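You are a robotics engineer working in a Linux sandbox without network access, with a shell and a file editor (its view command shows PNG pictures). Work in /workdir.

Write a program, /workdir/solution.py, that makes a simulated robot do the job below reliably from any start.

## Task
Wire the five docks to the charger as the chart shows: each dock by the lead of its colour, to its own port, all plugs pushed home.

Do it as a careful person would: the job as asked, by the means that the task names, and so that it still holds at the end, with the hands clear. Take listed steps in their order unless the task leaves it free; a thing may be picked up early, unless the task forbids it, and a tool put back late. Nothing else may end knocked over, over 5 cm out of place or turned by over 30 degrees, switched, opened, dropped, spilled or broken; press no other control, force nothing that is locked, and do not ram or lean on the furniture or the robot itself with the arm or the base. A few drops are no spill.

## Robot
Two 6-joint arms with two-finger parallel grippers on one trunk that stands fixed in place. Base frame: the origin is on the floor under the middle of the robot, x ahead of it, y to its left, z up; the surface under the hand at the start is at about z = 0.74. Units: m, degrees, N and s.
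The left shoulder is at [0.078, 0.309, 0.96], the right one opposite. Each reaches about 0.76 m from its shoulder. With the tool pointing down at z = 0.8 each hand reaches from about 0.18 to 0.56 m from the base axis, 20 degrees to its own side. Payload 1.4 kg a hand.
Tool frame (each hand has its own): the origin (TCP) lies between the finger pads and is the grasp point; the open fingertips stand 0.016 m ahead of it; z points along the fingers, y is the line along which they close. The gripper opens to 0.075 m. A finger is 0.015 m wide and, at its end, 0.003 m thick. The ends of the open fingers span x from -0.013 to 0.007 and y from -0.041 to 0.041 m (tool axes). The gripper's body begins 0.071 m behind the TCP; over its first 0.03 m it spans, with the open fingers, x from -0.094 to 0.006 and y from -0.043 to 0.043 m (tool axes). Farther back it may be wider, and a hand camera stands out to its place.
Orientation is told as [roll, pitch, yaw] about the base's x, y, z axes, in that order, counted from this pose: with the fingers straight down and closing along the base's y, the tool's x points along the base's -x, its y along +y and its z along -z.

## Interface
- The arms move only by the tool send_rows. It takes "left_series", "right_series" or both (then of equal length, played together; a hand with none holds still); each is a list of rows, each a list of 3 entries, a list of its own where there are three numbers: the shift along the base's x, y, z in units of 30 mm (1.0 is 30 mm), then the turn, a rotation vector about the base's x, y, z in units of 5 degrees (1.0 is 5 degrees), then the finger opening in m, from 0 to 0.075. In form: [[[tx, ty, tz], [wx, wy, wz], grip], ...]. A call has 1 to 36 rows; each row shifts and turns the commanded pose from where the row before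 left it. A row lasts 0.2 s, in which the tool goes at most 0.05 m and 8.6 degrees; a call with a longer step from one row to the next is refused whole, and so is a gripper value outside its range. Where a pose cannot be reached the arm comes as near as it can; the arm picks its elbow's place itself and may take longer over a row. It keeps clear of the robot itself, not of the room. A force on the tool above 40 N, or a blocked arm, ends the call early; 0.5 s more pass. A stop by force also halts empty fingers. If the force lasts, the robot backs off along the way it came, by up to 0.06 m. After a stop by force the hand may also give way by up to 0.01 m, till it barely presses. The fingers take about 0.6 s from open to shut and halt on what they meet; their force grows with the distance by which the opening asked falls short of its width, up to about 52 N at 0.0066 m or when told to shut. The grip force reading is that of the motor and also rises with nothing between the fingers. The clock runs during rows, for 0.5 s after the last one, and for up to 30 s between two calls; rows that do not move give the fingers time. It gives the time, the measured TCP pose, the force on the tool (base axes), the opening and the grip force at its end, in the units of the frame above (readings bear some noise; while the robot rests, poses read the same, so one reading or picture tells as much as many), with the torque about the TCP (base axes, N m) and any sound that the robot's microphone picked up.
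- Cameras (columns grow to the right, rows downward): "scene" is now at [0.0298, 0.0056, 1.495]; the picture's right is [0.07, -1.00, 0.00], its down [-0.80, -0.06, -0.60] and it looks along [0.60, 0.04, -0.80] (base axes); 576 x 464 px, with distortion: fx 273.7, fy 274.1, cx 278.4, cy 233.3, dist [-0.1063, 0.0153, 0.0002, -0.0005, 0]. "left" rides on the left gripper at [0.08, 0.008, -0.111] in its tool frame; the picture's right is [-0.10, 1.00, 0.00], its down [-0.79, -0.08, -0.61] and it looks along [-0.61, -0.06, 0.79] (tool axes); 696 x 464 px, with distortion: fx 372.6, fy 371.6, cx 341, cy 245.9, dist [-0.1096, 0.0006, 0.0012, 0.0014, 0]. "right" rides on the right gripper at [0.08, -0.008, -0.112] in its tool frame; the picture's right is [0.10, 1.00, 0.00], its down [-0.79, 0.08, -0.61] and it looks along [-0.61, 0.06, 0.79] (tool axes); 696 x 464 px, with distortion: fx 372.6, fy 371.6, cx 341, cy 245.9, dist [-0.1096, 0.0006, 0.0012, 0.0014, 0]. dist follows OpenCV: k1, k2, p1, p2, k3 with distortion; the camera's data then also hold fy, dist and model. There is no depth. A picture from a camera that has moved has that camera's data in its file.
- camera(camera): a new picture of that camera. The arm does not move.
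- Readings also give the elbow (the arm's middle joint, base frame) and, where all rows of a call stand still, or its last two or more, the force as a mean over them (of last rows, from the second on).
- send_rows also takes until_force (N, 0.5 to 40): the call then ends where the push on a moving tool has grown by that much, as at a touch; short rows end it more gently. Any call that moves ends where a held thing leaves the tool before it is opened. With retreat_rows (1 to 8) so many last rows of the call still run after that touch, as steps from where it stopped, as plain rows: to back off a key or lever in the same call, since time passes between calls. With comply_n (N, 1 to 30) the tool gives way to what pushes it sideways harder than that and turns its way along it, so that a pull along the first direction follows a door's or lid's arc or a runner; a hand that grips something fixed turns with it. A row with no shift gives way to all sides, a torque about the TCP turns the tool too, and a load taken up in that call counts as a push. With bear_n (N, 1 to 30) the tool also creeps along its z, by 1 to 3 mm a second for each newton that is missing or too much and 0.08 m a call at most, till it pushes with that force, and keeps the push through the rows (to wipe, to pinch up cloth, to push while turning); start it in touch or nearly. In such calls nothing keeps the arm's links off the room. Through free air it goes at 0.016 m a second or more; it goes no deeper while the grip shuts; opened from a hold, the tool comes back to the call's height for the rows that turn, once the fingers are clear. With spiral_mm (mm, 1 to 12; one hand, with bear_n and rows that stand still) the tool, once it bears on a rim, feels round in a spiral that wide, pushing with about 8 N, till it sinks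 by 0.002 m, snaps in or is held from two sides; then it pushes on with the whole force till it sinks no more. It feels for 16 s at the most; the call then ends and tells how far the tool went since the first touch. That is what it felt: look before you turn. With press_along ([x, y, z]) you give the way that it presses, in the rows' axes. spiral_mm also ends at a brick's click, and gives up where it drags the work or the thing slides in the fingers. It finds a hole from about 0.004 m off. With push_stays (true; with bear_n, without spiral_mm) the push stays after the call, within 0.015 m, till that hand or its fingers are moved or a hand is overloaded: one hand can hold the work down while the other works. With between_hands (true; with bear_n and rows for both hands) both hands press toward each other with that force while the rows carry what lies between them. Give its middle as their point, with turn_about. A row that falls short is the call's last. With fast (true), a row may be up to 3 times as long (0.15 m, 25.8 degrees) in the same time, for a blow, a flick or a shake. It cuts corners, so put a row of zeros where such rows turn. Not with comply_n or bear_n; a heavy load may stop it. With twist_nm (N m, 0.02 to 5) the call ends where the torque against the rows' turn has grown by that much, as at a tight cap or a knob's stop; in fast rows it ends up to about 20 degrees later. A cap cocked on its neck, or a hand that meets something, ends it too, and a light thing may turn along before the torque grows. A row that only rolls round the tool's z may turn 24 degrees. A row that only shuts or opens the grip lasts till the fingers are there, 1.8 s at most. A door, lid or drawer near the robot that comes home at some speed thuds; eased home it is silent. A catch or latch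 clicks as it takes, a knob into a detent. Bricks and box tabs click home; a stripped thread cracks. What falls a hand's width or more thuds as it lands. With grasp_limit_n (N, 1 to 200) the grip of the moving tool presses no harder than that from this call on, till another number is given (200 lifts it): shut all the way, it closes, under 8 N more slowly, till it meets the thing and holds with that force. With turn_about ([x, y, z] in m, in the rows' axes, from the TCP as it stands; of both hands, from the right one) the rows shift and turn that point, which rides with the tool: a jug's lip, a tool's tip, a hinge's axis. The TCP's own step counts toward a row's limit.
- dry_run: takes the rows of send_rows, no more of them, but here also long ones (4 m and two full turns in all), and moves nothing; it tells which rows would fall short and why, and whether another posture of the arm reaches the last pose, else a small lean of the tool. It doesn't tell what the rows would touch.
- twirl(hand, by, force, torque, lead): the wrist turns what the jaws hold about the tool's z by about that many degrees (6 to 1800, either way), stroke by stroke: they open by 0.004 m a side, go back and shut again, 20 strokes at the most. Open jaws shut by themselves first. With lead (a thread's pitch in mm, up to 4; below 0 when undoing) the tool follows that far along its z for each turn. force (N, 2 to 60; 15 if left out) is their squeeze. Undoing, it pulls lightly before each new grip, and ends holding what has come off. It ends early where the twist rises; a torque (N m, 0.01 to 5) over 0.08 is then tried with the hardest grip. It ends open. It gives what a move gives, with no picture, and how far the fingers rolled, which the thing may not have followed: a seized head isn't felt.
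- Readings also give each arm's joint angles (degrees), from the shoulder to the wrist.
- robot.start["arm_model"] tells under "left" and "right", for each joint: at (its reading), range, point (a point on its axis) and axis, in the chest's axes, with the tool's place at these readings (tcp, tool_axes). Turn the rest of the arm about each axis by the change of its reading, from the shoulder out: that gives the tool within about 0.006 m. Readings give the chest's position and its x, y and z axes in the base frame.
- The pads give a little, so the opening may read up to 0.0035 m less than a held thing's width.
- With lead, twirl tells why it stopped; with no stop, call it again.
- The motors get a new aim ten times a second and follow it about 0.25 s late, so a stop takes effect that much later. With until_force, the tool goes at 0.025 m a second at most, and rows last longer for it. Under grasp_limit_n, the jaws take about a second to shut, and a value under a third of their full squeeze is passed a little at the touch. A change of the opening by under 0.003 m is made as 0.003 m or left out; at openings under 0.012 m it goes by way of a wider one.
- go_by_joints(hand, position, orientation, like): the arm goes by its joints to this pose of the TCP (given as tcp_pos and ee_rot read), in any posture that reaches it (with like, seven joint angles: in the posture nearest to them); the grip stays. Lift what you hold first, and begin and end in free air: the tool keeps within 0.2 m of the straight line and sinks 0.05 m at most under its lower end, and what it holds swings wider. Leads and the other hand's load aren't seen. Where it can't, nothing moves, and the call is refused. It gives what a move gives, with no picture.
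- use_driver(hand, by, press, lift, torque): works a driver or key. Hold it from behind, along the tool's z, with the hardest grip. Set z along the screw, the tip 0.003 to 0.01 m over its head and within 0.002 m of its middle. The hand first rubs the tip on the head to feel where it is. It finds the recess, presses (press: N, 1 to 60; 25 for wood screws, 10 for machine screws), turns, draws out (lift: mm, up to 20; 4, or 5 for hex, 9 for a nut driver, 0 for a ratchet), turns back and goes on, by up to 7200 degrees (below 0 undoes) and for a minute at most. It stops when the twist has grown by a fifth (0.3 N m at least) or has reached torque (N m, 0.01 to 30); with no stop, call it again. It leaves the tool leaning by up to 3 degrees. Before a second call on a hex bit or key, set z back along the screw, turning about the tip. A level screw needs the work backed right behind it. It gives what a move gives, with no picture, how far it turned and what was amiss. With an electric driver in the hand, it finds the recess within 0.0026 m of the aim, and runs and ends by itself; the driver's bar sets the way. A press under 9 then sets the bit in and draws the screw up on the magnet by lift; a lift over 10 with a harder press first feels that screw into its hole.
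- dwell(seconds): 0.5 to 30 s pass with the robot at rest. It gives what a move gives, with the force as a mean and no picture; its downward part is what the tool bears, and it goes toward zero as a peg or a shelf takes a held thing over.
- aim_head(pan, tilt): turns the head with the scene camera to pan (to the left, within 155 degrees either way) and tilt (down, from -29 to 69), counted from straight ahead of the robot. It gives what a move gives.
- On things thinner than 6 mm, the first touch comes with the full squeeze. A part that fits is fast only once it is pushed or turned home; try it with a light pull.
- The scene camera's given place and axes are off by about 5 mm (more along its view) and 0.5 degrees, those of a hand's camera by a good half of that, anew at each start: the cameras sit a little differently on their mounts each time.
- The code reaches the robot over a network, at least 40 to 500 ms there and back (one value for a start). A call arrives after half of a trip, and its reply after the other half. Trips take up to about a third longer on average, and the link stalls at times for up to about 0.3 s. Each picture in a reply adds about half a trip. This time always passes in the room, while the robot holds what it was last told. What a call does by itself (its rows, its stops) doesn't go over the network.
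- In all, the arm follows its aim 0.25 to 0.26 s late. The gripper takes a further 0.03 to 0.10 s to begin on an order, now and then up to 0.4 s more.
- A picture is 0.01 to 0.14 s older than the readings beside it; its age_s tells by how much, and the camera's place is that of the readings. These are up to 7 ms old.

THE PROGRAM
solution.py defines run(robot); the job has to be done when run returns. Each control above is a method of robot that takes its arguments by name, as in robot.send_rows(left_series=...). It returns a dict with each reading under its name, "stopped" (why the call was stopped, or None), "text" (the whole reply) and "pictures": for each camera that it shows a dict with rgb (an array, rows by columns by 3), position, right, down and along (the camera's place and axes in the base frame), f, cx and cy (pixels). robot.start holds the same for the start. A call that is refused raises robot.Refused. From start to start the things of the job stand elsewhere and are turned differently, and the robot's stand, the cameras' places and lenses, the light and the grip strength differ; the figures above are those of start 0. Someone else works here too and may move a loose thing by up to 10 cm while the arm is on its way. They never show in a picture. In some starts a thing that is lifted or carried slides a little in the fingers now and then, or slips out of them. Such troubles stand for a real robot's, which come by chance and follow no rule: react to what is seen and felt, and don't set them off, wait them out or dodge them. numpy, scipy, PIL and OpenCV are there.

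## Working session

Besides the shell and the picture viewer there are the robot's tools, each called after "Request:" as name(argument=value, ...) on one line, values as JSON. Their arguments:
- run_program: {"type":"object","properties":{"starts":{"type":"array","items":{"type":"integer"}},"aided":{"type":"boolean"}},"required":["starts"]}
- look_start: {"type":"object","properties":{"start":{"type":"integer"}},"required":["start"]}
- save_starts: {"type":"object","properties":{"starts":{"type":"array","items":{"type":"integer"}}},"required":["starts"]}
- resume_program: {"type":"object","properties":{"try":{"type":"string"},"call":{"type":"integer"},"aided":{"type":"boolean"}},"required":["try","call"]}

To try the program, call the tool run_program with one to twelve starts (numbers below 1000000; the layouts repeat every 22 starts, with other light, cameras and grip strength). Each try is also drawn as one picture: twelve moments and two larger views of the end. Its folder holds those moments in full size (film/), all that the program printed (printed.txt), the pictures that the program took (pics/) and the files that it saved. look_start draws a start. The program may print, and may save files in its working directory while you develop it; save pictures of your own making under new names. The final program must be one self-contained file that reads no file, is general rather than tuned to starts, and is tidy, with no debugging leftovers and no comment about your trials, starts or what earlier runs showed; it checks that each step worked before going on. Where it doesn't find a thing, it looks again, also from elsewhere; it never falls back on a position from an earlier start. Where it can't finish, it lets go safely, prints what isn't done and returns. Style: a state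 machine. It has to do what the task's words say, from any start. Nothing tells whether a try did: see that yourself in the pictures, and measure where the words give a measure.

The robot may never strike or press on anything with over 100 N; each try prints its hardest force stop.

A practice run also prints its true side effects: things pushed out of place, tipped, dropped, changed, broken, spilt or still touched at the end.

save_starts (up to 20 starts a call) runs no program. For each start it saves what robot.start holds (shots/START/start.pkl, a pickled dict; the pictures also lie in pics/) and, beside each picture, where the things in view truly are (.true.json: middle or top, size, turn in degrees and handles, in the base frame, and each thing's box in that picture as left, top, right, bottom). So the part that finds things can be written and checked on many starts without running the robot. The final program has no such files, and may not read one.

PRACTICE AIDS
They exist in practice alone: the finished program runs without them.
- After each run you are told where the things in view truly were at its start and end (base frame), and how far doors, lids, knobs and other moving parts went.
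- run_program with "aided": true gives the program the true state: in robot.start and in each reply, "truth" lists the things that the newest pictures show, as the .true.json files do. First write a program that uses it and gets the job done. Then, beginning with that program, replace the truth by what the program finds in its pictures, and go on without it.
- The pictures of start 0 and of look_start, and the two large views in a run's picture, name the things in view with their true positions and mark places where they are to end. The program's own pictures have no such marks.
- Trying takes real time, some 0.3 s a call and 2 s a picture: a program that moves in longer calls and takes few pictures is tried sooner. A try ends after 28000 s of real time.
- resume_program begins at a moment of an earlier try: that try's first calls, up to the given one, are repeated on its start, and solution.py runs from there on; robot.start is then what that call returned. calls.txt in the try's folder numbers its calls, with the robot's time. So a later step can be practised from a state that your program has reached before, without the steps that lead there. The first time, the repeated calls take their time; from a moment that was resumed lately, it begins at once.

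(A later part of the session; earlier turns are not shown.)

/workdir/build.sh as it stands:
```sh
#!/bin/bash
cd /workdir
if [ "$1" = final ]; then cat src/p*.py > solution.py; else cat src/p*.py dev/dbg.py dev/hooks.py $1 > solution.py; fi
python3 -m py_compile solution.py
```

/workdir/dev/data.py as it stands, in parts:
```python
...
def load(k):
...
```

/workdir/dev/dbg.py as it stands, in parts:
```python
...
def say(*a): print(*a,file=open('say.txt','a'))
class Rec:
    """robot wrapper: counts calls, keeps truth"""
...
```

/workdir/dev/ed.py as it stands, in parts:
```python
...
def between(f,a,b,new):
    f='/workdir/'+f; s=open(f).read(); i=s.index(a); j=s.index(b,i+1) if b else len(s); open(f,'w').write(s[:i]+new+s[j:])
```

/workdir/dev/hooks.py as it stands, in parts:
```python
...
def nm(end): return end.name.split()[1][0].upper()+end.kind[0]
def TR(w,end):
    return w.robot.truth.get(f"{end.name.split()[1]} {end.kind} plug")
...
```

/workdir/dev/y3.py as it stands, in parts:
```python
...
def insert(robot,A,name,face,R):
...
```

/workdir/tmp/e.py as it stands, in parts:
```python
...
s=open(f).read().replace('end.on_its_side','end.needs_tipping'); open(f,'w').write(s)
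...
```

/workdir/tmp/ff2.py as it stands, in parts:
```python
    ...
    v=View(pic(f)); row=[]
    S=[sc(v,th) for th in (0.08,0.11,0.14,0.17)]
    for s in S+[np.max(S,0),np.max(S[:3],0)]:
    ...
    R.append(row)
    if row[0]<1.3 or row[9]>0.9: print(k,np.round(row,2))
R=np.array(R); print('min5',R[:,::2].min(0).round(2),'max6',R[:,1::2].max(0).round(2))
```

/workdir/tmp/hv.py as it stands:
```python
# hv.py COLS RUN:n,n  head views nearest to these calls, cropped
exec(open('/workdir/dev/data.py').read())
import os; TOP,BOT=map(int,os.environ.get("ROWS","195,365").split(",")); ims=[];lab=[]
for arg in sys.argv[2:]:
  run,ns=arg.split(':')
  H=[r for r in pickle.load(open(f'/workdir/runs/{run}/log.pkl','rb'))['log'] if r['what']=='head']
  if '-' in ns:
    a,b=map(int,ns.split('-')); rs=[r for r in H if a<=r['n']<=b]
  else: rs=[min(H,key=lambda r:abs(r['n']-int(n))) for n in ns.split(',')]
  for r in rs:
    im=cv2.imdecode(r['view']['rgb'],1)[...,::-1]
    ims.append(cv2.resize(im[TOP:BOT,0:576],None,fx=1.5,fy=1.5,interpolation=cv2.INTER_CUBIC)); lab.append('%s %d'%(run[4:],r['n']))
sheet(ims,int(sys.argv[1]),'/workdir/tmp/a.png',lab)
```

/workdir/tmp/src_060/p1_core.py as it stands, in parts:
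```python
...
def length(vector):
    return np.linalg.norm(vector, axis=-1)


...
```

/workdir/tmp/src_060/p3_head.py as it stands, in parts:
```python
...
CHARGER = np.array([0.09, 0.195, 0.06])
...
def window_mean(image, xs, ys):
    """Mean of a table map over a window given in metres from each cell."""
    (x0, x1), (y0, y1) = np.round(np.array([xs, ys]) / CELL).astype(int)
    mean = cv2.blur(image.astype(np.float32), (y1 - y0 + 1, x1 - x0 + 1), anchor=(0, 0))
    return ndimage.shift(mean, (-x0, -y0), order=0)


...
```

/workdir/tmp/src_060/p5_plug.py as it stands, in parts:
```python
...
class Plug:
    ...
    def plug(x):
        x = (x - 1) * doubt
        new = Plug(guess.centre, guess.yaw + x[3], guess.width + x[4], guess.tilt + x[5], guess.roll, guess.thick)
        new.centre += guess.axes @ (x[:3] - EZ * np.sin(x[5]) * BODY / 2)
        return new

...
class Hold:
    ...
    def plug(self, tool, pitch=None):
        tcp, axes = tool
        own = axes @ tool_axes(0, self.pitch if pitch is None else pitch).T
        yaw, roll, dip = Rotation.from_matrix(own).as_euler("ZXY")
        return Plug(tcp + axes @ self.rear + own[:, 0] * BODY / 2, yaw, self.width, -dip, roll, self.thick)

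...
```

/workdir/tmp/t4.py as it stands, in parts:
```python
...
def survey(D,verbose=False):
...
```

```bash
cd /workdir && sed -i 's/(0.08,0.11,0.14,0.17)/(0.08,0.105,0.13,0.06)/; s/if row\[0\]<1.3 or row\[9\]>0.9/if row[8]<1.35 or row[9]>1.0/' tmp/ff2.py && python3 tmp/ff2.py
```

```text
55
start9 [1.44 1.   1.07 1.01 0.95 0.89 1.44 0.99 1.44 1.03 1.44 1.03]
start5 [1.33 1.16 1.38 1.03 1.37 0.63 1.28 1.22 1.38 1.22 1.38 1.16]
start19 [1.1  0.79 1.11 0.69 0.64 0.61 1.01 0.86 1.28 0.86 1.28 0.79]
start115 [1.24 0.79 1.02 0.77 0.69 0.65 1.18 0.84 1.29 0.84 1.29 0.81]
start121 [1.21 0.67 0.87 0.58 0.52 0.5  1.08 0.98 1.46 1.18 1.46 0.67]
start227 [1.28 0.68 1.33 0.69 0.69 0.57 1.24 0.69 1.33 0.69 1.33 0.69]
start229 [1.47 1.04 1.22 1.03 0.92 0.91 1.49 1.03 1.49 1.04 1.47 1.04]
start237 [1.46 0.92 1.46 0.9  0.95 0.74 1.46 1.01 1.46 1.01 1.46 0.92]
start247 [1.01 0.98 1.22 0.67 0.77 0.63 1.03 0.98 1.29 1.14 1.29 0.98]
start249 [1.25 0.73 1.08 0.71 0.8  0.77 1.22 0.82 1.25 0.82 1.25 0.75]
min5 [1.01 0.87 0.52 0.99 1.25 1.25] max6 [1.16 1.03 0.93 1.22 1.22 1.16]
```

```bash
cd /workdir && python3 - <<'E'
import sys; sys.path.insert(0,'dev')
from ed import *
between('src/p3_head.py','''    white = (hue[..., 1] > 0.08)''','''
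    half = CHARGER''','''    pale = (length(hue - [0.08, 0.2]) < 0.2) & (light > 0.45)
''')
between('src/p3_head.py','''    score = (window_mean(white, (0.002, 0.02), (-half, half))''','''    score[window_mean(plain, (-0.1, -0.03)''','''    score = np.max([window_mean(white, (0.002, 0.02), (-half, half))
                    + window_mean(white, (-0.018, -0.004), (-0.008, 0.008)) / 2
                    - window_mean(white, (-0.02, -0.002), (0.016, half)) / 2
                    - window_mean(white, (-0.02, -0.002), (-half, -0.016)) / 2
                    - window_mean(white, (-0.06, -0.03), (-half, half))
                    for white in (pale & (hue[..., 1] > warmth) for warmth in (0.08, 0.105, 0.13))], 0)
''')
E
sed -n 64,100p src/p3_head.py; ROWS=190,350 python3 tmp/hv.py 2 060_start244:999 060_start249:999 060_start260:999 060_start243:999; grep -n "^    R[sf] " runs/060_start2{44,49,60}/say.txt
```

```text
    mean = cv2.blur(image.astype(np.float32), (y1 - y0 + 1, x1 - x0 + 1), anchor=(0, 0))
    return ndimage.shift(mean, (-x0, -y0), order=0)


def find_fixtures(view):
    """Middles of the front foot edges of the charger and the docks, and the docks' white."""
    ground, bright = table_tint(view)
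    top = view.sample(view.rgb, MAP + EZ * TABLE)
    hue, light = tint(blur(top, 1)) - ground, top.sum(-1) / bright
    plain = (length(hue) < 0.09) & (light > 0.4)
    dark = (light < 0.45) & (length(hue) < 0.45) & (light > 0)
    pale = (length(hue - [0.08, 0.2]) < 0.2) & (light > 0.45)

    half = CHARGER[1] / 2
    score = (window_mean(dark, (0.002, 0.03), (-half, half))
             + window_mean(dark, (0.05, 0.08), (-half, half))
             - window_mean(dark, (-0.03, -0.002), (-half, half))
             - window_mean(dark, (0.002, 0.03), (half, half + 0.02)) / 2
             - window_mean(dark, (0.002, 0.03), (-half - 0.02, -half)) / 2)
    score[window_mean(plain, (-0.1, -0.02), (-half, half)) < 0.4] = 0
    found = peaks(score, 1.0, 1, 1)
    if not found:
        raise Setback("no charger in view")
    charger = MAP[tuple(found[0])] + EZ * TABLE

    half = DOCK[1] / 2
    score = np.max([window_mean(white, (0.002, 0.02), (-half, half))
                    + window_mean(white, (-0.018, -0.004), (-0.008, 0.008)) / 2
                    - window_mean(white, (-0.02, -0.002), (0.016, half)) / 2
                    - window_mean(white, (-0.02, -0.002), (-half, -0.016)) / 2
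                    - window_mean(white, (-0.06, -0.03), (-half, half))
                    for white in (pale & (hue[..., 1] > warmth) for warmth in (0.08, 0.105, 0.13))], 0)
    score[window_mean(plain, (-0.1, -0.03), (-half, half)) < 0.4] = 0
    score[MAP[..., 0] > charger[0] + CHARGER[0] / 2] = 0
    found = peaks(score, 1.05, np.array([40, 35]), COUNT)
    if len(found) < COUNT:
        raise Setback(f"only {len(found)} docks in view")
runs/060_start244/say.txt:297:    Rs 0.02 1.9 
runs/060_start244/say.txt:299:    Rs 0.03 1.4 
runs/060_start244/say.txt:301:    Rf 0.01 -0.1 
runs/060_start249/say.txt:412:    Rs 0.03 1.2 
runs/060_start249/say.txt:414:    Rs 0.03 1.0 
runs/060_start249/say.txt:418:    Rf 0.01 -0.1 
runs/060_start260/say.txt:285:    Rs 0.02 2.7 OUT
runs/060_start260/say.txt:287:    Rs 0.03 1.9 
runs/060_start260/say.txt:307:    Rs 0.03 0.9 
runs/060_start260/say.txt:312:    Rf 0.01 -0.8 
runs/060_start260/say.txt:322:    Rs 0.02 0.8 
runs/060_start260/say.txt:327:    Rf 0.01 -0.5 
```

View /workdir/tmp/a.png

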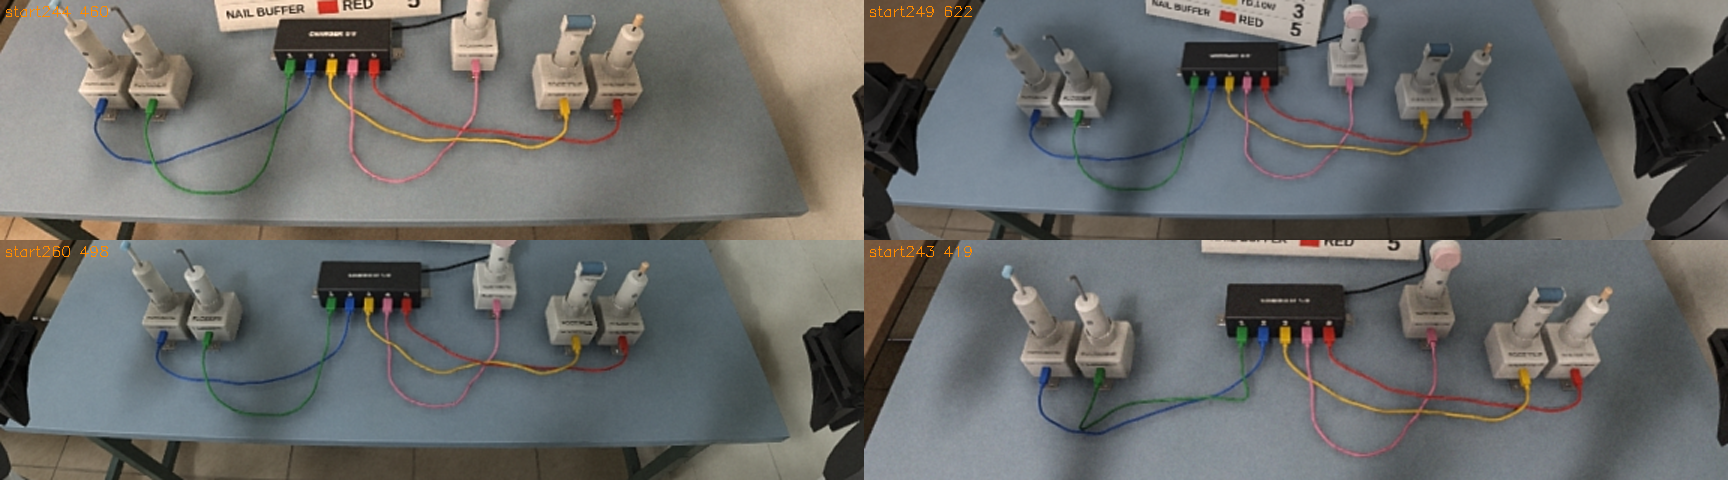

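```bash
cd /workdir && cat > tmp/depth.py <<'E'
import pickle,sys,numpy as np
for run in sys.argv[1:]:
    D=pickle.load(open(f'/workdir/runs/{run}/log.pkl','rb'))
    H=[r for r in D['log'] if r['what']=='head']
    print(run)
    for name in [f'{c} {k} plug' for c in 'red green blue yellow pink'.split() for k in ('small',)]:
        last=None; s=[]
        for r in H:
            t=r['all'].get(name)
            if t and t['centre'][2]>0.765:
                cur=(t['centre'][0],t['centre'][1],t['centre'][2],int(t['yaw']),t['tilt'])
                if cur!=last: s.append('#%d %s'%(r['n'],' '.join(map(str,cur)))); last=cur; size=t['size']
        print('  ',name,size,' | '.join(s))
E
python3 tmp/depth.py 060_start244 060_start249 060_start260 060_start255; python3 dev/brief.py 060_start260 440 500 -v
```

```text
060_start244
   red small plug [0.013, 0.011, 0.044] #94 0.469 -0.33 0.774 -90 90 | #134 0.469 -0.33 0.774 -91 91 | #193 0.469 -0.329 0.774 -92 91 | #209 0.469 -0.329 0.773 -91 92 | #241 0.469 -0.33 0.773 -91 92 | #261 0.469 -0.328 0.773 -96 92
   green small plug [0.013, 0.011, 0.044] #404 0.469 0.44 0.774 -90 91 | #443 0.469 0.44 0.773 -90 92
   blue small plug [0.013, 0.011, 0.046] #357 0.471 0.53 0.774 -90 91 | #381 0.471 0.53 0.774 -89 91
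   yellow small plug [0.013, 0.011, 0.046] #241 0.471 -0.24 0.774 -90 89 | #287 0.471 -0.24 0.774 -90 90 | #310 0.471 -0.239 0.774 -91 90
   pink small plug [0.013, 0.011, 0.046] #134 0.551 -0.1 0.774 -90 90 | #261 0.551 -0.1 0.774 -91 90 | #335 0.551 -0.1 0.774 -90 91
060_start249
   red small plug [0.013, 0.011, 0.044] #222 0.419 -0.38 0.772 90 95 | #239 0.419 -0.38 0.772 89 95 | #311 0.419 -0.379 0.773 87 92 | #380 0.419 -0.379 0.773 86 92 | #433 0.419 -0.379 0.774 86 92 | #503 0.419 -0.378 0.774 85 91
   green small plug [0.013, 0.011, 0.044] #576 0.42 0.39 0.774 -90 91
   blue small plug [0.013, 0.011, 0.046] #523 0.421 0.48 0.774 -90 91 | #576 0.421 0.48 0.774 -89 91
   yellow small plug [0.013, 0.011, 0.046] #271 0.421 -0.29 0.773 -90 92 | #311 0.421 -0.29 0.773 -91 92 | #503 0.421 -0.289 0.774 -92 91
   pink small plug [0.013, 0.011, 0.046] #97 0.501 -0.15 0.774 -90 91 | #311 0.501 -0.15 0.774 -89 91 | #350 0.501 -0.15 0.774 -90 91 | #396 0.501 -0.15 0.774 -89 91 | #410 0.501 -0.15 0.774 -90 91 | #503 0.501 -0.15 0.773 -90 92
060_start260
   red small plug [0.013, 0.011, 0.044] #96 0.47 -0.38 0.774 -90 91 | #175 0.468 -0.375 0.774 -104 90 | #189 0.468 -0.376 0.774 -104 90 | #209 0.468 -0.376 0.774 -104 91 | #330 0.468 -0.376 0.773 -104 91 | #481 0.47 -0.38 0.774 -91 90
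   green small plug [0.013, 0.011, 0.044] #414 0.47 0.39 0.774 -90 91
   blue small plug [0.013, 0.011, 0.046] #350 0.471 0.48 0.774 -90 91
   yellow small plug [0.013, 0.011, 0.046] #128 0.471 -0.29 0.774 -90 91 | #175 0.471 -0.289 0.774 -94 90 | #189 0.471 -0.289 0.774 -93 90 | #233 0.471 -0.289 0.774 -92 91 | #270 0.471 -0.29 0.774 -91 91
   pink small plug [0.013, 0.011, 0.046] #161 0.551 -0.15 0.774 -90 91
060_start255
   red small plug [0.013, 0.011, 0.044] #86 0.42 -0.48 0.774 -90 90 | #166 0.42 -0.48 0.774 -91 90
   green small plug [0.013, 0.011, 0.044] #326 0.42 0.29 0.774 -89 90 | #350 0.419 0.29 0.774 -89 91
   blue small plug [0.013, 0.011, 0.046] #267 0.421 0.38 0.774 -89 91
   yellow small plug [0.013, 0.011, 0.046] #106 0.421 -0.39 0.774 -90 90 | #218 0.421 -0.39 0.774 -91 90
   pink small plug [0.013, 0.011, 0.046] #138 0.501 -0.25 0.774 -90 90
 push#445 hold #447 0.07 [12.6 -0 9.1] lp 42 tilt 1 true 3 STOP r11 r the arm was blocked hold #449 0.10 [12.7 -0 9.1] lp 42 tilt -1 true 2 STOP r10 r the arm was blocked hold #451 0.11 [12.6 0 9.1] lp 43 tilt -0 true 2 STOP r9 r the arm was blocked hold #453 0.11 [12.6 0 9.1] lp 43 tilt -2 true 0 STOP r13 r the arm was blocked hold #455 0.10 [12.6 0.1 9] lp 44 tilt -4 true -2 STOP r9 r the arm was blocked hold #457 0.12 [12.5 0.1 9] lp 44 tilt 0 true 0 release#457 choose#461 inspect#462 Rs 0.03 0.9 Ys 0.02 1.1 Ys 0.02 1.2 Ys 0.02 1.1 Ps 0.02 0.9 Rf 0.01 -0.8 Pf 0.02 -1.5 Yf 0.01 -0.9 Bf 0.01 -0.6 Gf 0.01 -0.6 Gs 0.03 1.2 Bs 0.06 0.9 Gs 0.05 0.7 choose#479 inspect#481 Rs 0.02 0.8 Ys 0.02 1.3 Ys 0.02 1.2 Ys 0.02 0.9 Ps 0.02 0.9 Rf 0.01 -0.5 Pf 0.03 -1.7 Yf 0.01 -0.8 Bf 0.01 -0.5 Gf 0.01 -0.7 Gs 0.03 1.0 Bs 0.06 0.9 choose#496 finish#498 END calls 498 sim 1177 real 1566 cpu 104 setbacks 2 seated 10 
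```

```bash
cd /workdir && cat runs/0[3-9]*/say.txt | grep "^STOP" | sed 's/row [0-9]*//; s/left\|right/X/g; s/[0-9]\+ N/N/' | cut -c1-150 | sort | uniq -c | sort -rn; cat runs/0[4-9]*/say.txt | grep "^HEARD" | sort | uniq -c | sort -rn; cat runs/052*/say.txt runs/060*/say.txt | grep "^!!" | sed "s/the [a-z]* lead's//; s/[0-9.]\+ m/W/" | cut -c1-110 | sort | uniq -c | sort -rn; cat dev/dbg.py
```

```text
    199 STOP stopped in  (X hand): the arm was blocked; the commanded pose is now the measured one
     97 STOP stopped in  (X hand): the force on the tool passed its limit at N (the readings are from after the stop); the commanded pose is now the measured 
      5 STOP stopped in  (X hand): the arm was blocked (forearm on something outside); the commanded pose is now the measured one
      3 STOP stopped in  (X hand): the held thing X the tool; the commanded pose is now the measured one
      1 STOP stopped (X hand): the arm was blocked (forearm on something outside); the commanded pose is now the measured one
    325 HEARD snap
      2 HEARD pop
      1 HEARD thud, thud
     28 !! SETBACK neither  dock plug nor its cord shows
     27 !! SETBACK no piece of the cord of  charger plug can be taken
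     13 !! SETBACK the fingers closed to W on  dock plug
     12 !! SETBACK something is in the fingers' way at  charger plug
      9 !! SETBACK the fingers closed to W on  charger plug
      6 !! SETBACK only 4 docks in view
      5 !! SETBACK something is in the fingers' way at  dock plug
      4 !! SETBACK  charger plug does not lie where it was seen
      1 !! SETBACK the right arm stopped: stopped in row 5 (right hand): the arm was blocked (forearm on something out
      1 !! SETBACK the left arm stopped: stopped in row 4 (left hand): the held thing left the tool; the commanded pos
      1 !! SETBACK the fingers closed to W on the cord of  dock plug
      1 !! SETBACK a pose is out of reach
      1 !! SETBACK  charger plug is not in the hand as it should be

import pickle, copy
np.set_printoptions(precision=4,suppress=True,linewidth=220)
def say(*a): print(*a,file=open('say.txt','a'))
class Rec:
    """robot wrapper: counts calls, keeps truth"""
    def __init__(s,robot): s.r=robot; s.start=robot.start; s.Refused=robot.Refused; s.n=0; s.clock=0; s.truth={}; s.log=[]; s.pics=[]
    def __getattr__(s,name):
        f=getattr(s.r,name)
        def g(**k):
            r=f(**k); s.n+=1; s.clock=r.get('clock',s.clock)
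            for t in r.get('truth') or []: s.truth[t['name']]=t
            if r.get('stopped'): say('STOP',r['stopped'])
            if r.get('heard'): say('HEARD',r['heard'])
            return r
        return g
def tr(robot,name):
    t=robot.truth.get(name)
    if t: say('   truth',name,t['centre'],t['yaw'],t['tilt'])
    return t
def go(A,p,R,tag='go',**k):
    p=np.array(p,float); A.move((p,R),**k); rep(A,p,R,tag)
def rep(A,p,R,tag):
    pp,RR=A.pose; say(tag,A.side,'#%d'%A.robot.n,p,'err',((pp-p)*1e3).round(1),(spin_between(RR,R)/DEG).round(1),'F',A.reply[A.side+'_contact_force'],'w',A.width)
def T(y,p,r=0): return tool_axes(y*DEG,p*DEG,r*DEG)
CAL0={'left': [-0.000715, -0.013241, 0.008592, -0.010227, 0.003539, -0.018569, 0.003173, -0.001595, 0.000231, -0.004638, -0.014363, -0.000589, 0.004551, 0.001162, 0.001274, 0.00384, 0.001396, 0.000524, 0.0, 0.001745, 0.0, -0.0, 0.001242, 0.000614, 0.005619, 0.000425, 0.0], 'right': [-0.001831, -0.015819, -0.002902, 0.088681, -0.005294, 0.072135, 0.028257, -0.003252, -0.004753, -3e-05, -0.010557, -0.000781, -9.1e-05, 0.002093, 0.001332, 0.00384, 0.001396, 0.000524, 0.0, 0.001745, 0.0, 0.0, 0.001738, 0.003448, 0.007808, -0.000311, 0.0]}
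```

```bash
cd /workdir && cat > dev/x11.py <<'E'

class Only(Dev):
    def take_next(self):
        o=[]
        for e in self.ends:
            t=TR(self,e)
            o.append(nm(e)+(':none' if e.plug is None else ':%.0f'%(length((e.plug.centre-np.array(t['centre']))[:2])*1e3) if t else ':?'))
        say('HEAD',*o,'round',[int(d.round) for d in self.survey.docks],'tips',len(self.survey.tips))
        return None
def run(robot):
    Only(Rec(robot)).run()
E
./build.sh dev/x11.py; cat > tmp/surv.py <<'E'
import sys,glob
for r in sys.argv[1:]:
  for d in sorted(glob.glob(f'/workdir/runs/{r}_*')):
    L=[l.strip() for l in open(d+'/say.txt') if not l.startswith('--')]
    print(d[-8:],' ; '.join(L)[:330])
E
```

```text
(no output)
```

Request:
run_program(starts=[300,301,302,303,304,305,306,307,308,309,310,311], aided=true)

```text
start 300: the program ran to its end; ended at 130 s after 63 calls; force stops 0; side effects: none; picture: runs/061_start300/film.png
truly, at the start (base frame, m): blue lead middle [0.442, -0.039, 0.743]; blue flat plug middle [0.439, 0.2, 0.745], turned 1.0 degrees; blue small plug middle [0.374, -0.25, 0.75], turned 132.0 degrees; green lead middle [0.337, -0.176, 0.742]; green flat plug middle [0.345, 0.069, 0.745], turned -2.0 degrees; green small plug middle [0.329, -0.421, 0.745], turned 178.0 degrees; pink lead middle [0.5, -0.11, 0.742]; pink flat plug middle [0.492, 0.136, 0.745], turned 2.0 degrees; pink small plug middle [0.508, -0.356, 0.745], turned -178.0 degrees; yellow lead middle [0.367, -0.05, 0.742]; yellow flat plug middle [0.369, 0.196, 0.745], turned 0.0 degrees; yellow small plug middle [0.364, -0.297, 0.745], turned 179.0 degrees; red lead middle [0.426, -0.163, 0.742]; red flat plug middle [0.403, 0.077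, 0.745], turned 2.0 degrees; red small plug middle [0.441, -0.403, 0.745], turned 179.0 degrees; cordless toothbrush middle [0.533, 0.33, 0.883], turned -90.0 degrees
truly, at the end (base frame, m): blue lead middle [0.442, -0.039, 0.743]; blue flat plug middle [0.439, 0.2, 0.745], turned 1.0 degrees; blue small plug middle [0.374, -0.25, 0.75], turned 132.0 degrees; green lead middle [0.337, -0.176, 0.742]; green flat plug middle [0.345, 0.069, 0.745], turned -2.0 degrees; green small plug middle [0.329, -0.421, 0.745], turned 178.0 degrees; pink lead middle [0.5, -0.11, 0.742]; pink flat plug middle [0.492, 0.136, 0.745], turned 2.0 degrees; pink small plug middle [0.508, -0.356, 0.745], turned -178.0 degrees; yellow lead middle [0.367, -0.05, 0.742]; yellow flat plug middle [0.369, 0.196, 0.745], turned 0.0 degrees; yellow small plug middle [0.364, -0.297, 0.745], turned 179.0 degrees; red lead middle [0.426, -0.163, 0.742]; red flat plug middle [0.403, 0.077, 0.745], turned 2.0 degrees; red small plug middle [0.441, -0.403, 0.745], turned 179.0 degrees; cordless foot file middle [0.533, -0.44, 0.86], turned -90.0 degrees
chart: the blue lead joins dock 1 and port 2, from the left
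chart: the green lead joins dock 2 and port 1, from the left
chart: the pink lead joins dock 3 and port 4, from the left
chart: the red lead joins dock 5 and port 5, from the left
chart: the yellow lead joins dock 4 and port 3, from the left

start 301: the program ran to its end; ended at 112 s after 63 calls; force stops 0; side effects: none; picture: runs/061_start301/film.png
truly, at the start (base frame, m): blue lead middle [0.403, 0.058, 0.742]; blue flat plug middle [0.405, 0.304, 0.745], turned -1.0 degrees; blue small plug middle [0.4, -0.188, 0.745], turned 179.0 degrees; green lead middle [0.272, 0.092, 0.742]; green flat plug middle [0.276, 0.338, 0.745], turned -1.0 degrees; green small plug middle [0.268, -0.153, 0.745], turned 179.0 degrees; pink lead middle [0.468, 0.06, 0.742]; pink flat plug middle [0.482, 0.305, 0.745], turned -3.0 degrees; pink small plug middle [0.454, -0.186, 0.745], turned 177.0 degrees; yellow lead middle [0.315, 0.097, 0.742]; yellow flat plug middle [0.311, 0.343, 0.745], turned 1.0 degrees; yellow small plug middle [0.318, -0.149, 0.745], turned -179.0 degrees; red lead middle [0.383, -0.01, 0.742]; red flat plug middle [0.381, 0.236, 0.745], turned 1.0 degrees; red small plug middle [0.386, -0.255, 0.745], turned -179.0 degrees; cordless face brush middle [0.563, -0.15, 0.865], turned -90.0 degrees
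truly, at the end (base frame, m): blue lead middle [0.403, 0.058, 0.742]; blue flat plug middle [0.405, 0.304, 0.745], turned -1.0 degrees; blue small plug middle [0.4, -0.188, 0.745], turned 179.0 degrees; green lead middle [0.272, 0.092, 0.742]; green flat plug middle [0.276, 0.338, 0.745], turned -1.0 degrees; green small plug middle [0.268, -0.153, 0.745], turned 179.0 degrees; pink lead middle [0.468, 0.06, 0.742]; pink flat plug middle [0.482, 0.305, 0.745], turned -3.0 degrees; pink small plug middle [0.454, -0.186, 0.745], turned 177.0 degrees; yellow lead middle [0.315, 0.097, 0.742]; yellow flat plug middle [0.311, 0.343, 0.745], turned 1.0 degrees; yellow small plug middle [0.318, -0.149, 0.745], turned -179.0 degrees; red lead middle [0.383, -0.01, 0.742]; red flat plug middle [0.381, 0.236, 0.745], turned 1.0 degrees; red small plug middle [0.386, -0.255, 0.745], turned -179.0 degrees; cordless toothbrush middle [0.483, 0.48, 0.883], turned -90.0 degrees
chart: the blue lead joins dock 1 and port 2, from the left
chart: the green lead joins dock 2 and port 1, from the left
chart: the pink lead joins dock 3 and port 4, from the left
chart: the red lead joins dock 5 and port 5, from the left
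chart: the yellow lead joins dock 4 and port 3, from the left

start 302: the program ran to its end; ended at 105 s after 57 calls; force stops 0; side effects: none; picture: runs/061_start302/film.png
truly, at the start (base frame, m): blue lead middle [0.451, 0.16, 0.743]; blue flat plug middle [0.427, 0.402, 0.745], turned -1.0 degrees; blue small plug middle [0.441, -0.077, 0.746], turned 165.0 degrees; green lead middle [0.373, 0.013, 0.742]; green flat plug middle [0.34, 0.256, 0.745], turned 8.0 degrees; green small plug middle [0.405, -0.23, 0.745], turned -172.0 degrees; pink lead middle [0.504, 0.087, 0.742]; pink flat plug middle [0.496, 0.333, 0.745], turned 2.0 degrees; pink small plug middle [0.511, -0.159, 0.745], turned -178.0 degrees; yellow lead middle [0.418, 0.094, 0.742]; yellow flat plug middle [0.369, 0.333, 0.745], turned 11.0 degrees; yellow small plug middle [0.466, -0.147, 0.745], turned -171.0 degrees; red lead middle [0.42, 0.078, 0.745]; red flat plug middle [0.435, 0.322, 0.748], turned -8.0 degrees; red small plug middle [0.419, -0.165, 0.745], turned 178.0 degrees; cordless nail buffer middle [0.533, -0.33, 0.861], turned -90.0 degrees
truly, at the end (base frame, m): blue lead middle [0.451, 0.16, 0.743]; blue flat plug middle [0.427, 0.402, 0.745], turned -1.0 degrees; blue small plug middle [0.441, -0.077, 0.746], turned 165.0 degrees; green lead middle [0.373, 0.013, 0.742]; green flat plug middle [0.34, 0.256, 0.745], turned 8.0 degrees; green small plug middle [0.405, -0.23, 0.745], turned -172.0 degrees; pink lead middle [0.504, 0.087, 0.742]; pink flat plug middle [0.496, 0.333, 0.745], turned 2.0 degrees; pink small plug middle [0.511, -0.159, 0.745], turned -178.0 degrees; yellow lead middle [0.418, 0.094, 0.742]; yellow flat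 plug middle [0.369, 0.333, 0.745], turned 11.0 degrees; yellow small plug middle [0.466, -0.147, 0.745], turned -171.0 degrees; red lead middle [0.42, 0.078, 0.745]; red flat plug middle [0.435, 0.322, 0.748], turned -8.0 degrees; red small plug middle [0.419, -0.165, 0.745], turned 178.0 degrees; cordless toothbrush middle [0.533, 0.53, 0.883], turned -90.0 degrees
chart: the blue lead joins dock 1 and port 2, from the left
chart: the green lead joins dock 2 and port 1, from the left
chart: the pink lead joins dock 3 and port 4, from the left
chart: the red lead joins dock 5 and port 5, from the left
chart: the yellow lead joins dock 4 and port 3, from the left

start 303: the program ran to its end; ended at 130 s after 63 calls; force stops 0; side effects: none; picture: runs/061_start303/film.png
truly, at the start (base frame, m): blue lead middle [0.39, -0.038, 0.745]; blue flat plug middle [0.496, 0.161, 0.745], turned -39.0 degrees; blue small plug middle [0.395, -0.272, 0.745], turned -170.0 degrees; green lead middle [0.298, -0.006, 0.742]; green flat plug middle [0.293, 0.24, 0.745], turned 1.0 degrees; green small plug middle [0.303, -0.251, 0.745], turned -179.0 degrees; pink lead middle [0.429, 0.06, 0.742]; pink flat plug middle [0.422, 0.305, 0.745], turned 2.0 degrees; pink small plug middle [0.44, -0.186, 0.745], turned -178.0 degrees; yellow lead middle [0.33, 0.118, 0.742]; yellow flat plug middle [0.327, 0.364, 0.745], turned 1.0 degrees; yellow small plug middle [0.333, -0.128, 0.745], turned -179.0 degrees; red lead middle [0.365, 0.089, 0.742]; red flat plug middle [0.362, 0.335, 0.745], turned 1.0 degrees; red small plug middle [0.368, -0.156, 0.745], turned -179.0 degrees; cordless flosser middle [0.483, 0.39, 0.881], turned -90.0 degrees
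truly, at the end (base frame, m): blue lead middle [0.39, -0.038, 0.745]; blue flat plug middle [0.496, 0.161, 0.745], turned -39.0 degrees; blue small plug middle [0.395, -0.272, 0.745], turned -170.0 degrees; green lead middle [0.298, -0.006, 0.742]; green flat plug middle [0.293, 0.24, 0.745], turned 1.0 degrees; green small plug middle [0.303, -0.251, 0.745], turned -179.0 degrees; pink lead middle [0.429, 0.06, 0.742]; pink flat plug middle [0.422, 0.305, 0.745], turned 2.0 degrees; pink small plug middle [0.44, -0.186, 0.745], turned -178.0 degrees; yellow lead middle [0.33, 0.118, 0.742]; yellow flat plug middle [0.327, 0.364, 0.745], turned 1.0 degrees; yellow small plug middle [0.333, -0.128, 0.745], turned -179.0 degrees; red lead middle [0.365, 0.089, 0.742]; red flat plug middle [0.362, 0.335, 0.745], turned 1.0 degrees; red small plug middle [0.368, -0.156, 0.745], turned -179.0 degrees; cordless toothbrush middle [0.483, 0.48, 0.883], turned -90.0 degrees
chart: the blue lead joins dock 1 and port 2, from the left
chart: the green lead joins dock 2 and port 1, from the left
chart: the pink lead joins dock 3 and port 4, from the left
chart: the red lead joins dock 5 and port 5, from the left
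chart: the yellow lead joins dock 4 and port 3, from the left

start 304: the program ran to its end; ended at 127 s after 61 calls; force stops 0; side effects: none; picture: runs/061_start304/film.png
truly, at the start (base frame, m): blue lead middle [0.429, 0.108, 0.742]; blue flat plug middle [0.426, 0.354, 0.745], turned 1.0 degrees; blue small plug middle [0.431, -0.138, 0.745], turned -179.0 degrees; green lead middle [0.395, -0.075, 0.746]; green flat plug middle [0.333, 0.157, 0.745], turned 12.0 degrees; green small plug middle [0.433, -0.307, 0.745], turned 176.0 degrees; pink lead middle [0.523, 0.039, 0.742]; pink flat plug middle [0.506, 0.285, 0.745], turned 4.0 degrees; pink small plug middle [0.54, -0.206, 0.745], turned -171.0 degrees; yellow lead middle [0.374, 0.125, 0.744]; yellow flat plug middle [0.368, 0.371, 0.745], turned -1.0 degrees; yellow small plug middle [0.375, -0.121, 0.75], turned -180.0 degrees; red lead middle [0.379, 0.021, 0.743]; red flat plug middle [0.413, 0.257, 0.745], turned -16.0 degrees; red small plug middle [0.362, -0.218, 0.745], turned 173.0 degrees; cordless foot file middle [0.533, -0.29, 0.86], turned -90.0 degrees
truly, at the end (base frame, m): blue lead middle [0.429, 0.108, 0.742]; blue flat plug middle [0.426, 0.354, 0.745], turned 1.0 degrees; blue small plug middle [0.431, -0.138, 0.745], turned -179.0 degrees; green lead middle [0.395, -0.075, 0.746]; green flat plug middle [0.333, 0.157, 0.745], turned 12.0 degrees; green small plug middle [0.433, -0.307, 0.745], turned 176.0 degrees; pink lead middle [0.523, 0.039, 0.742]; pink flat plug middle [0.506, 0.285, 0.745], turned 4.0 degrees; pink small plug middle [0.54, -0.206, 0.745], turned -171.0 degrees; yellow lead middle [0.374, 0.125, 0.744]; yellow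 flat plug middle [0.368, 0.371, 0.745], turned -1.0 degrees; yellow small plug middle [0.375, -0.121, 0.75], turned -180.0 degrees; red lead middle [0.379, 0.021, 0.743]; red flat plug middle [0.413, 0.257, 0.745], turned -16.0 degrees; red small plug middle [0.362, -0.218, 0.745], turned 173.0 degrees; cordless toothbrush middle [0.533, 0.48, 0.883], turned -90.0 degrees
chart: the blue lead joins dock 1 and port 2, from the left
chart: the green lead joins dock 2 and port 1, from the left
chart: the pink lead joins dock 3 and port 4, from the left
chart: the red lead joins dock 5 and port 5, from the left
chart: the yellow lead joins dock 4 and port 3, from the left

start 305: the program ran to its end; ended at 153 s after 73 calls; force stops 0; side effects: none; picture: runs/061_start305/film.png
truly, at the start (base frame, m): blue lead middle [0.427, 0.0, 0.744]; blue flat plug middle [0.435, 0.243, 0.745], turned -10.0 degrees; blue small plug middle [0.444, -0.245, 0.745], turned -175.0 degrees; green lead middle [0.335, -0.087, 0.742]; green flat plug middle [0.335, 0.159, 0.745], turned 0.0 degrees; green small plug middle [0.335, -0.332, 0.745], turned -180.0 degrees; pink lead middle [0.53, -0.046, 0.742]; pink flat plug middle [0.54, 0.2, 0.745], turned -3.0 degrees; pink small plug middle [0.519, -0.291, 0.745], turned 177.0 degrees; yellow lead middle [0.404, 0.081, 0.742]; yellow flat plug middle [0.416, 0.326, 0.745], turned -3.0 degrees; yellow small plug middle [0.393, -0.165, 0.745], turned 177.0 degrees; red lead middle [0.447, -0.068, 0.745]; red flat plug middle [0.415, 0.174, 0.748], turned 5.0 degrees; red small plug middle [0.467, -0.307, 0.745], turned 175.0 degrees; cordless flosser middle [0.533, 0.29, 0.881], turned -90.0 degrees
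truly, at the end (base frame, m): blue lead middle [0.427, 0.0, 0.744]; blue flat plug middle [0.435, 0.243, 0.745], turned -10.0 degrees; blue small plug middle [0.444, -0.245, 0.745], turned -175.0 degrees; green lead middle [0.335, -0.087, 0.742]; green flat plug middle [0.335, 0.159, 0.745], turned 0.0 degrees; green small plug middle [0.335, -0.332, 0.745], turned -180.0 degrees; pink lead middle [0.53, -0.046, 0.742]; pink flat plug middle [0.54, 0.2, 0.745], turned -3.0 degrees; pink small plug middle [0.519, -0.291, 0.745], turned 177.0 degrees; yellow lead middle [0.404, 0.081, 0.742]; yellow flat plug middle [0.416, 0.326, 0.745], turned -3.0 degrees; yellow small plug middle [0.393, -0.165, 0.745], turned 177.0 degrees; red lead middle [0.447, -0.068, 0.745]; red flat plug middle [0.415, 0.174, 0.748], turned 5.0 degrees; red small plug middle [0.467, -0.307, 0.745], turned 175.0 degrees; cordless nail buffer middle [0.533, -0.48, 0.861], turned -90.0 degrees
chart: the blue lead joins dock 1 and port 2, from the left
chart: the green lead joins dock 2 and port 1, from the left
chart: the pink lead joins dock 3 and port 4, from the left
chart: the red lead joins dock 5 and port 5, from the left
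chart: the yellow lead joins dock 4 and port 3, from the left

start 306: the program ran to its end; ended at 116 s after 61 calls; force stops 0; side effects: none; picture: runs/061_start306/film.png
truly, at the start (base frame, m): blue lead middle [0.433, 0.131, 0.742]; blue flat plug middle [0.426, 0.377, 0.745], turned 2.0 degrees; blue small plug middle [0.44, -0.115, 0.745], turned -178.0 degrees; green lead middle [0.336, 0.055, 0.743]; green flat plug middle [0.328, 0.301, 0.746], turned 2.0 degrees; green small plug middle [0.336, -0.19, 0.745], turned 178.0 degrees; pink lead middle [0.516, 0.023, 0.742]; pink flat plug middle [0.57, 0.263, 0.745], turned -13.0 degrees; pink small plug middle [0.462, -0.217, 0.745], turned 167.0 degrees; yellow lead middle [0.373, 0.047, 0.742]; yellow flat plug middle [0.383, 0.29, 0.745], turned 5.0 degrees; yellow small plug middle [0.369, -0.198, 0.745], turned 178.0 degrees; red lead middle [0.359, 0.143, 0.743]; red flat plug middle [0.328, 0.385, 0.745], turned 8.0 degrees; red small plug middle [0.4, -0.097, 0.745], turned -168.0 degrees; cordless foot file middle [0.533, -0.29, 0.86], turned -90.0 degrees
truly, at the end (base frame, m): blue lead middle [0.433, 0.131, 0.742]; blue flat plug middle [0.426, 0.377, 0.745], turned 2.0 degrees; blue small plug middle [0.44, -0.115, 0.745], turned -178.0 degrees; green lead middle [0.336, 0.055, 0.743]; green flat plug middle [0.328, 0.301, 0.746], turned 2.0 degrees; green small plug middle [0.336, -0.19, 0.745], turned 178.0 degrees; pink lead middle [0.516, 0.023, 0.742]; pink flat plug middle [0.57, 0.263, 0.745], turned -13.0 degrees; pink small plug middle [0.462, -0.217, 0.745], turned 167.0 degrees; yellow lead middle [0.373, 0.047, 0.742]; yellow flat plug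 middle [0.383, 0.29, 0.745], turned 5.0 degrees; yellow small plug middle [0.369, -0.198, 0.745], turned 178.0 degrees; red lead middle [0.359, 0.143, 0.743]; red flat plug middle [0.328, 0.385, 0.745], turned 8.0 degrees; red small plug middle [0.4, -0.097, 0.745], turned -168.0 degrees; cordless toothbrush middle [0.533, 0.48, 0.883], turned -90.0 degrees
chart: the blue lead joins dock 1 and port 2, from the left
chart: the green lead joins dock 2 and port 1, from the left
chart: the pink lead joins dock 3 and port 4, from the left
chart: the red lead joins dock 5 and port 5, from the left
chart: the yellow lead joins dock 4 and port 3, from the left

start 307: the program ran to its end; ended at 119 s after 63 calls; force stops 0; side effects: none; picture: runs/061_start307/film.png
truly, at the start (base frame, m): blue lead middle [0.322, 0.057, 0.742]; blue flat plug middle [0.286, 0.299, 0.745], turned 7.0 degrees; blue small plug middle [0.353, -0.186, 0.745], turned -176.0 degrees; green lead middle [0.229, -0.109, 0.742]; green flat plug middle [0.224, 0.137, 0.745], turned 1.0 degrees; green small plug middle [0.234, -0.354, 0.745], turned -179.0 degrees; pink lead middle [0.367, -0.062, 0.742]; pink flat plug middle [0.381, 0.183, 0.745], turned -3.0 degrees; pink small plug middle [0.355, -0.308, 0.745], turned 176.0 degrees; yellow lead middle [0.307, 0.012, 0.743]; yellow flat plug middle [0.333, 0.255, 0.745], turned -5.0 degrees; yellow small plug middle [0.279, -0.229, 0.745], turned 174.0 degrees; red lead middle [0.3, -0.09, 0.744]; red flat plug middle [0.302, 0.149, 0.748], turned -6.0 degrees; red small plug middle [0.293, -0.329, 0.745], turned 174.0 degrees; cordless face brush middle [0.513, -0.25, 0.865], turned -90.0 degrees
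truly, at the end (base frame, m): blue lead middle [0.322, 0.057, 0.742]; blue flat plug middle [0.286, 0.299, 0.745], turned 7.0 degrees; blue small plug middle [0.353, -0.186, 0.745], turned -176.0 degrees; green lead middle [0.229, -0.109, 0.742]; green flat plug middle [0.224, 0.137, 0.745], turned 1.0 degrees; green small plug middle [0.234, -0.354, 0.745], turned -179.0 degrees; pink lead middle [0.367, -0.062, 0.742]; pink flat plug middle [0.381, 0.183, 0.745], turned -3.0 degrees; pink small plug middle [0.355, -0.308, 0.745], turned 176.0 degrees; yellow lead middle [0.307, 0.012, 0.743]; yellow flat plug middle [0.333, 0.255, 0.745], turned -5.0 degrees; yellow small plug middle [0.279, -0.229, 0.745], turned 174.0 degrees; red lead middle [0.3, -0.09, 0.744]; red flat plug middle [0.302, 0.149, 0.748], turned -6.0 degrees; red small plug middle [0.293, -0.329, 0.745], turned 174.0 degrees; cordless nail buffer middle [0.433, -0.48, 0.861], turned -90.0 degrees
chart: the blue lead joins dock 1 and port 2, from the left
chart: the green lead joins dock 2 and port 1, from the left
chart: the pink lead joins dock 3 and port 4, from the left
chart: the red lead joins dock 5 and port 5, from the left
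chart: the yellow lead joins dock 4 and port 3, from the left

start 308: the program ran to its end; ended at 26 s after 22 calls; force stops 0; side effects: none; picture: runs/061_start308/film.png
truly, at the start (base frame, m): blue lead middle [0.449, -0.026, 0.743]; blue flat plug middle [0.45, 0.218, 0.745], turned -1.0 degrees; blue small plug middle [0.456, -0.27, 0.746], turned -178.0 degrees; green lead middle [0.451, -0.186, 0.744]; green flat plug middle [0.519, 0.048, 0.746], turned -17.0 degrees; green small plug middle [0.393, -0.422, 0.745], turned 166.0 degrees; pink lead middle [0.514, -0.037, 0.742]; pink flat plug middle [0.516, 0.209, 0.745], turned 0.0 degrees; pink small plug middle [0.511, -0.283, 0.745], turned 180.0 degrees; yellow lead middle [0.332, -0.012, 0.742]; yellow flat plug middle [0.344, 0.234, 0.745], turned -3.0 degrees; yellow small plug middle [0.32, -0.258, 0.745], turned 177.0 degrees; red lead middle [0.389, -0.079, 0.742]; red flat plug middle [0.402, 0.167, 0.745], turned -3.0 degrees; red small plug middle [0.377, -0.323, 0.745], turned 177.0 degrees; cordless toothbrush middle [0.533, 0.38, 0.883], turned -90.0 degrees
truly, at the end (base frame, m): blue lead middle [0.449, -0.026, 0.743]; blue flat plug middle [0.45, 0.218, 0.745], turned -1.0 degrees; blue small plug middle [0.456, -0.27, 0.746], turned -178.0 degrees; green lead middle [0.451, -0.186, 0.744]; green flat plug middle [0.519, 0.048, 0.746], turned -17.0 degrees; green small plug middle [0.393, -0.422, 0.745], turned 166.0 degrees; pink lead middle [0.514, -0.037, 0.742]; pink flat plug middle [0.516, 0.209, 0.745], turned 0.0 degrees; pink small plug middle [0.511, -0.283, 0.745], turned 180.0 degrees; yellow lead middle [0.332, -0.012, 0.742];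 yellow flat plug middle [0.344, 0.234, 0.745], turned -3.0 degrees; yellow small plug middle [0.32, -0.258, 0.745], turned 177.0 degrees; red lead middle [0.389, -0.079, 0.742]; red flat plug middle [0.402, 0.167, 0.745], turned -3.0 degrees; red small plug middle [0.377, -0.323, 0.745], turned 177.0 degrees; cordless nail buffer middle [0.533, -0.48, 0.861], turned -90.0 degrees
find_layout: only 3 docks in view
find_layout: only 3 docks in view
find_layout: only 3 docks in view
find_layout: only 3 docks in view
find_layout: only 3 docks in view
find_layout: only 3 docks in view
find_layout: only 3 docks in view
find_layout: only 3 docks in view
find_layout: only 3 docks in view
find_layout: only 3 docks in view
not done: all the wiring

start 309: the program ran to its end; ended at 119 s after 63 calls; force stops 0; side effects: none; picture: runs/061_start309/film.png
truly, at the start (base frame, m): blue lead middle [0.378, -0.005, 0.742]; blue flat plug middle [0.368, 0.24, 0.745], turned 2.0 degrees; blue small plug middle [0.388, -0.251, 0.745], turned -178.0 degrees; green lead middle [0.285, -0.116, 0.742]; green flat plug middle [0.306, 0.128, 0.745], turned -3.0 degrees; green small plug middle [0.27, -0.36, 0.745], turned 175.0 degrees; pink lead middle [0.44, -0.035, 0.742]; pink flat plug middle [0.448, 0.211, 0.745], turned -2.0 degrees; pink small plug middle [0.433, -0.281, 0.745], turned 178.0 degrees; yellow lead middle [0.292, -0.004, 0.743]; yellow flat plug middle [0.274, 0.235, 0.745], turned -3.0 degrees; yellow small plug middle [0.313, -0.243, 0.745], turned 180.0 degrees; red lead middle [0.349, -0.084, 0.742]; red flat plug middle [0.349, 0.162, 0.745], turned 0.0 degrees; red small plug middle [0.349, -0.329, 0.745], turned -180.0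 degrees; cordless face brush middle [0.563, -0.25, 0.865], turned -90.0 degrees
truly, at the end (base frame, m): blue lead middle [0.378, -0.005, 0.742]; blue flat plug middle [0.368, 0.24, 0.745], turned 2.0 degrees; blue small plug middle [0.388, -0.251, 0.745], turned -178.0 degrees; green lead middle [0.285, -0.116, 0.742]; green flat plug middle [0.306, 0.128, 0.745], turned -3.0 degrees; green small plug middle [0.27, -0.36, 0.745], turned 175.0 degrees; pink lead middle [0.44, -0.035, 0.742]; pink flat plug middle [0.448, 0.211, 0.745], turned -2.0 degrees; pink small plug middle [0.433, -0.281, 0.745], turned 178.0 degrees; yellow lead middle [0.292, -0.004, 0.743]; yellow flat plug middle [0.274, 0.235, 0.745], turned -3.0 degrees; yellow small plug middle [0.313, -0.243, 0.745], turned 180.0 degrees; red lead middle [0.349, -0.084, 0.742]; red flat plug middle [0.349, 0.162, 0.745], turned 0.0 degrees; red small plug middle [0.349, -0.329, 0.745], turned -180.0 degrees; cordless nail buffer middle [0.483, -0.48, 0.861], turned -90.0 degrees
chart: the blue lead joins dock 1 and port 2, from the left
chart: the green lead joins dock 2 and port 1, from the left
chart: the pink lead joins dock 3 and port 4, from the left
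chart: the red lead joins dock 5 and port 5, from the left
chart: the yellow lead joins dock 4 and port 3, from the left

start 310: the program ran to its end; ended at 126 s after 60 calls; force stops 0; side effects: none; picture: runs/061_start310/film.png
truly, at the start (base frame, m): blue lead middle [0.498, 0.06, 0.742]; blue flat plug middle [0.543, 0.302, 0.745], turned -5.0 degrees; blue small plug middle [0.452, -0.183, 0.745], turned 171.0 degrees; green lead middle [0.326, 0.146, 0.742]; green flat plug middle [0.32, 0.392, 0.745], turned 1.0 degrees; green small plug middle [0.332, -0.099, 0.745], turned -179.0 degrees; pink lead middle [0.502, 0.096, 0.743]; pink flat plug middle [0.473, 0.335, 0.745], turned 5.0 degrees; pink small plug middle [0.516, -0.142, 0.745], turned 174.0 degrees; yellow lead middle [0.365, 0.18, 0.742]; yellow flat plug middle [0.359, 0.426, 0.745], turned 1.0 degrees; yellow small plug middle [0.371, -0.066, 0.745], turned -179.0 degrees; red lead middle [0.41, 0.11, 0.742]; red flat plug middle [0.409, 0.356, 0.745], turned 0.0 degrees; red small plug middle [0.41, -0.135, 0.745], turned -180.0 degrees; cordless nail buffer middle [0.533, -0.33, 0.861], turned -90.0 degrees
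truly, at the end (base frame, m): blue lead middle [0.498, 0.06, 0.742]; blue flat plug middle [0.543, 0.302, 0.745], turned -5.0 degrees; blue small plug middle [0.452, -0.183, 0.745], turned 171.0 degrees; green lead middle [0.326, 0.146, 0.742]; green flat plug middle [0.32, 0.392, 0.745], turned 1.0 degrees; green small plug middle [0.332, -0.099, 0.745], turned -179.0 degrees; pink lead middle [0.502, 0.096, 0.743]; pink flat plug middle [0.473, 0.335, 0.745], turned 5.0 degrees; pink small plug middle [0.516, -0.142, 0.745], turned 174.0 degrees; yellow lead middle [0.365, 0.18, 0.742]; yellow flat plug middle [0.359, 0.426, 0.745], turned 1.0 degrees; yellow small plug middle [0.371, -0.066, 0.745], turned -179.0 degrees; red lead middle [0.41, 0.11, 0.742]; red flat plug middle [0.409, 0.356, 0.745], turned 0.0 degrees; red small plug middle [0.41, -0.135, 0.745], turned -180.0 degrees; cordless toothbrush middle [0.533, 0.53, 0.883], turned -90.0 degrees
chart: the blue lead joins dock 1 and port 2, from the left
chart: the green lead joins dock 2 and port 1, from the left
chart: the pink lead joins dock 3 and port 4, from the left
chart: the red lead joins dock 5 and port 5, from the left
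chart: the yellow lead joins dock 4 and port 3, from the left

start 311: the program ran to its end; ended at 111 s after 63 calls; force stops 0; side effects: none; picture: runs/061_start311/film.png
truly, at the start (base frame, m): blue lead middle [0.387, 0.136, 0.742]; blue flat plug middle [0.378, 0.382, 0.745], turned 2.0 degrees; blue small plug middle [0.394, -0.11, 0.745], turned -178.0 degrees; green lead middle [0.294, -0.012, 0.742]; green flat plug middle [0.288, 0.234, 0.745], turned 2.0 degrees; green small plug middle [0.301, -0.256, 0.745], turned -178.0 degrees; pink lead middle [0.442, 0.018, 0.742]; pink flat plug middle [0.457, 0.264, 0.745], turned -3.0 degrees; pink small plug middle [0.427, -0.227, 0.745], turned 177.0 degrees; yellow lead middle [0.363, 0.132, 0.745]; yellow flat plug middle [0.329, 0.368, 0.745], turned 6.0 degrees; yellow small plug middle [0.336, -0.095, 0.746], turned 162.0 degrees; red lead middle [0.361, -0.041, 0.742]; red flat plug middle [0.361, 0.197, 0.745], turned -3.0 degrees; red small plug middle [0.375, -0.28, 0.745], turned -178.0 degrees; cordless flosser middle [0.483, 0.39, 0.881], turned -90.0 degrees
truly, at the end (base frame, m): blue lead middle [0.387, 0.136, 0.742]; blue flat plug middle [0.378, 0.382, 0.745], turned 2.0 degrees; blue small plug middle [0.394, -0.11, 0.745], turned -178.0 degrees; green lead middle [0.294, -0.012, 0.742]; green flat plug middle [0.288, 0.234, 0.745], turned 2.0 degrees; green small plug middle [0.301, -0.256, 0.745], turned -178.0 degrees; pink lead middle [0.442, 0.018, 0.742]; pink flat plug middle [0.457, 0.264, 0.745], turned -3.0 degrees; pink small plug middle [0.427, -0.227, 0.745], turned 177.0 degrees; yellow lead middle [0.363, 0.132, 0.745]; yellow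 flat plug middle [0.329, 0.368, 0.745], turned 6.0 degrees; yellow small plug middle [0.336, -0.095, 0.746], turned 162.0 degrees; red lead middle [0.361, -0.041, 0.742]; red flat plug middle [0.361, 0.197, 0.745], turned -3.0 degrees; red small plug middle [0.375, -0.28, 0.745], turned -178.0 degrees; cordless toothbrush middle [0.483, 0.48, 0.883], turned -90.0 degrees
chart: the blue lead joins dock 1 and port 2, from the left
chart: the green lead joins dock 2 and port 1, from the left
chart: the pink lead joins dock 3 and port 4, from the left
chart: the red lead joins dock 5 and port 5, from the left
chart: the yellow lead joins dock 4 and port 3, from the left
```

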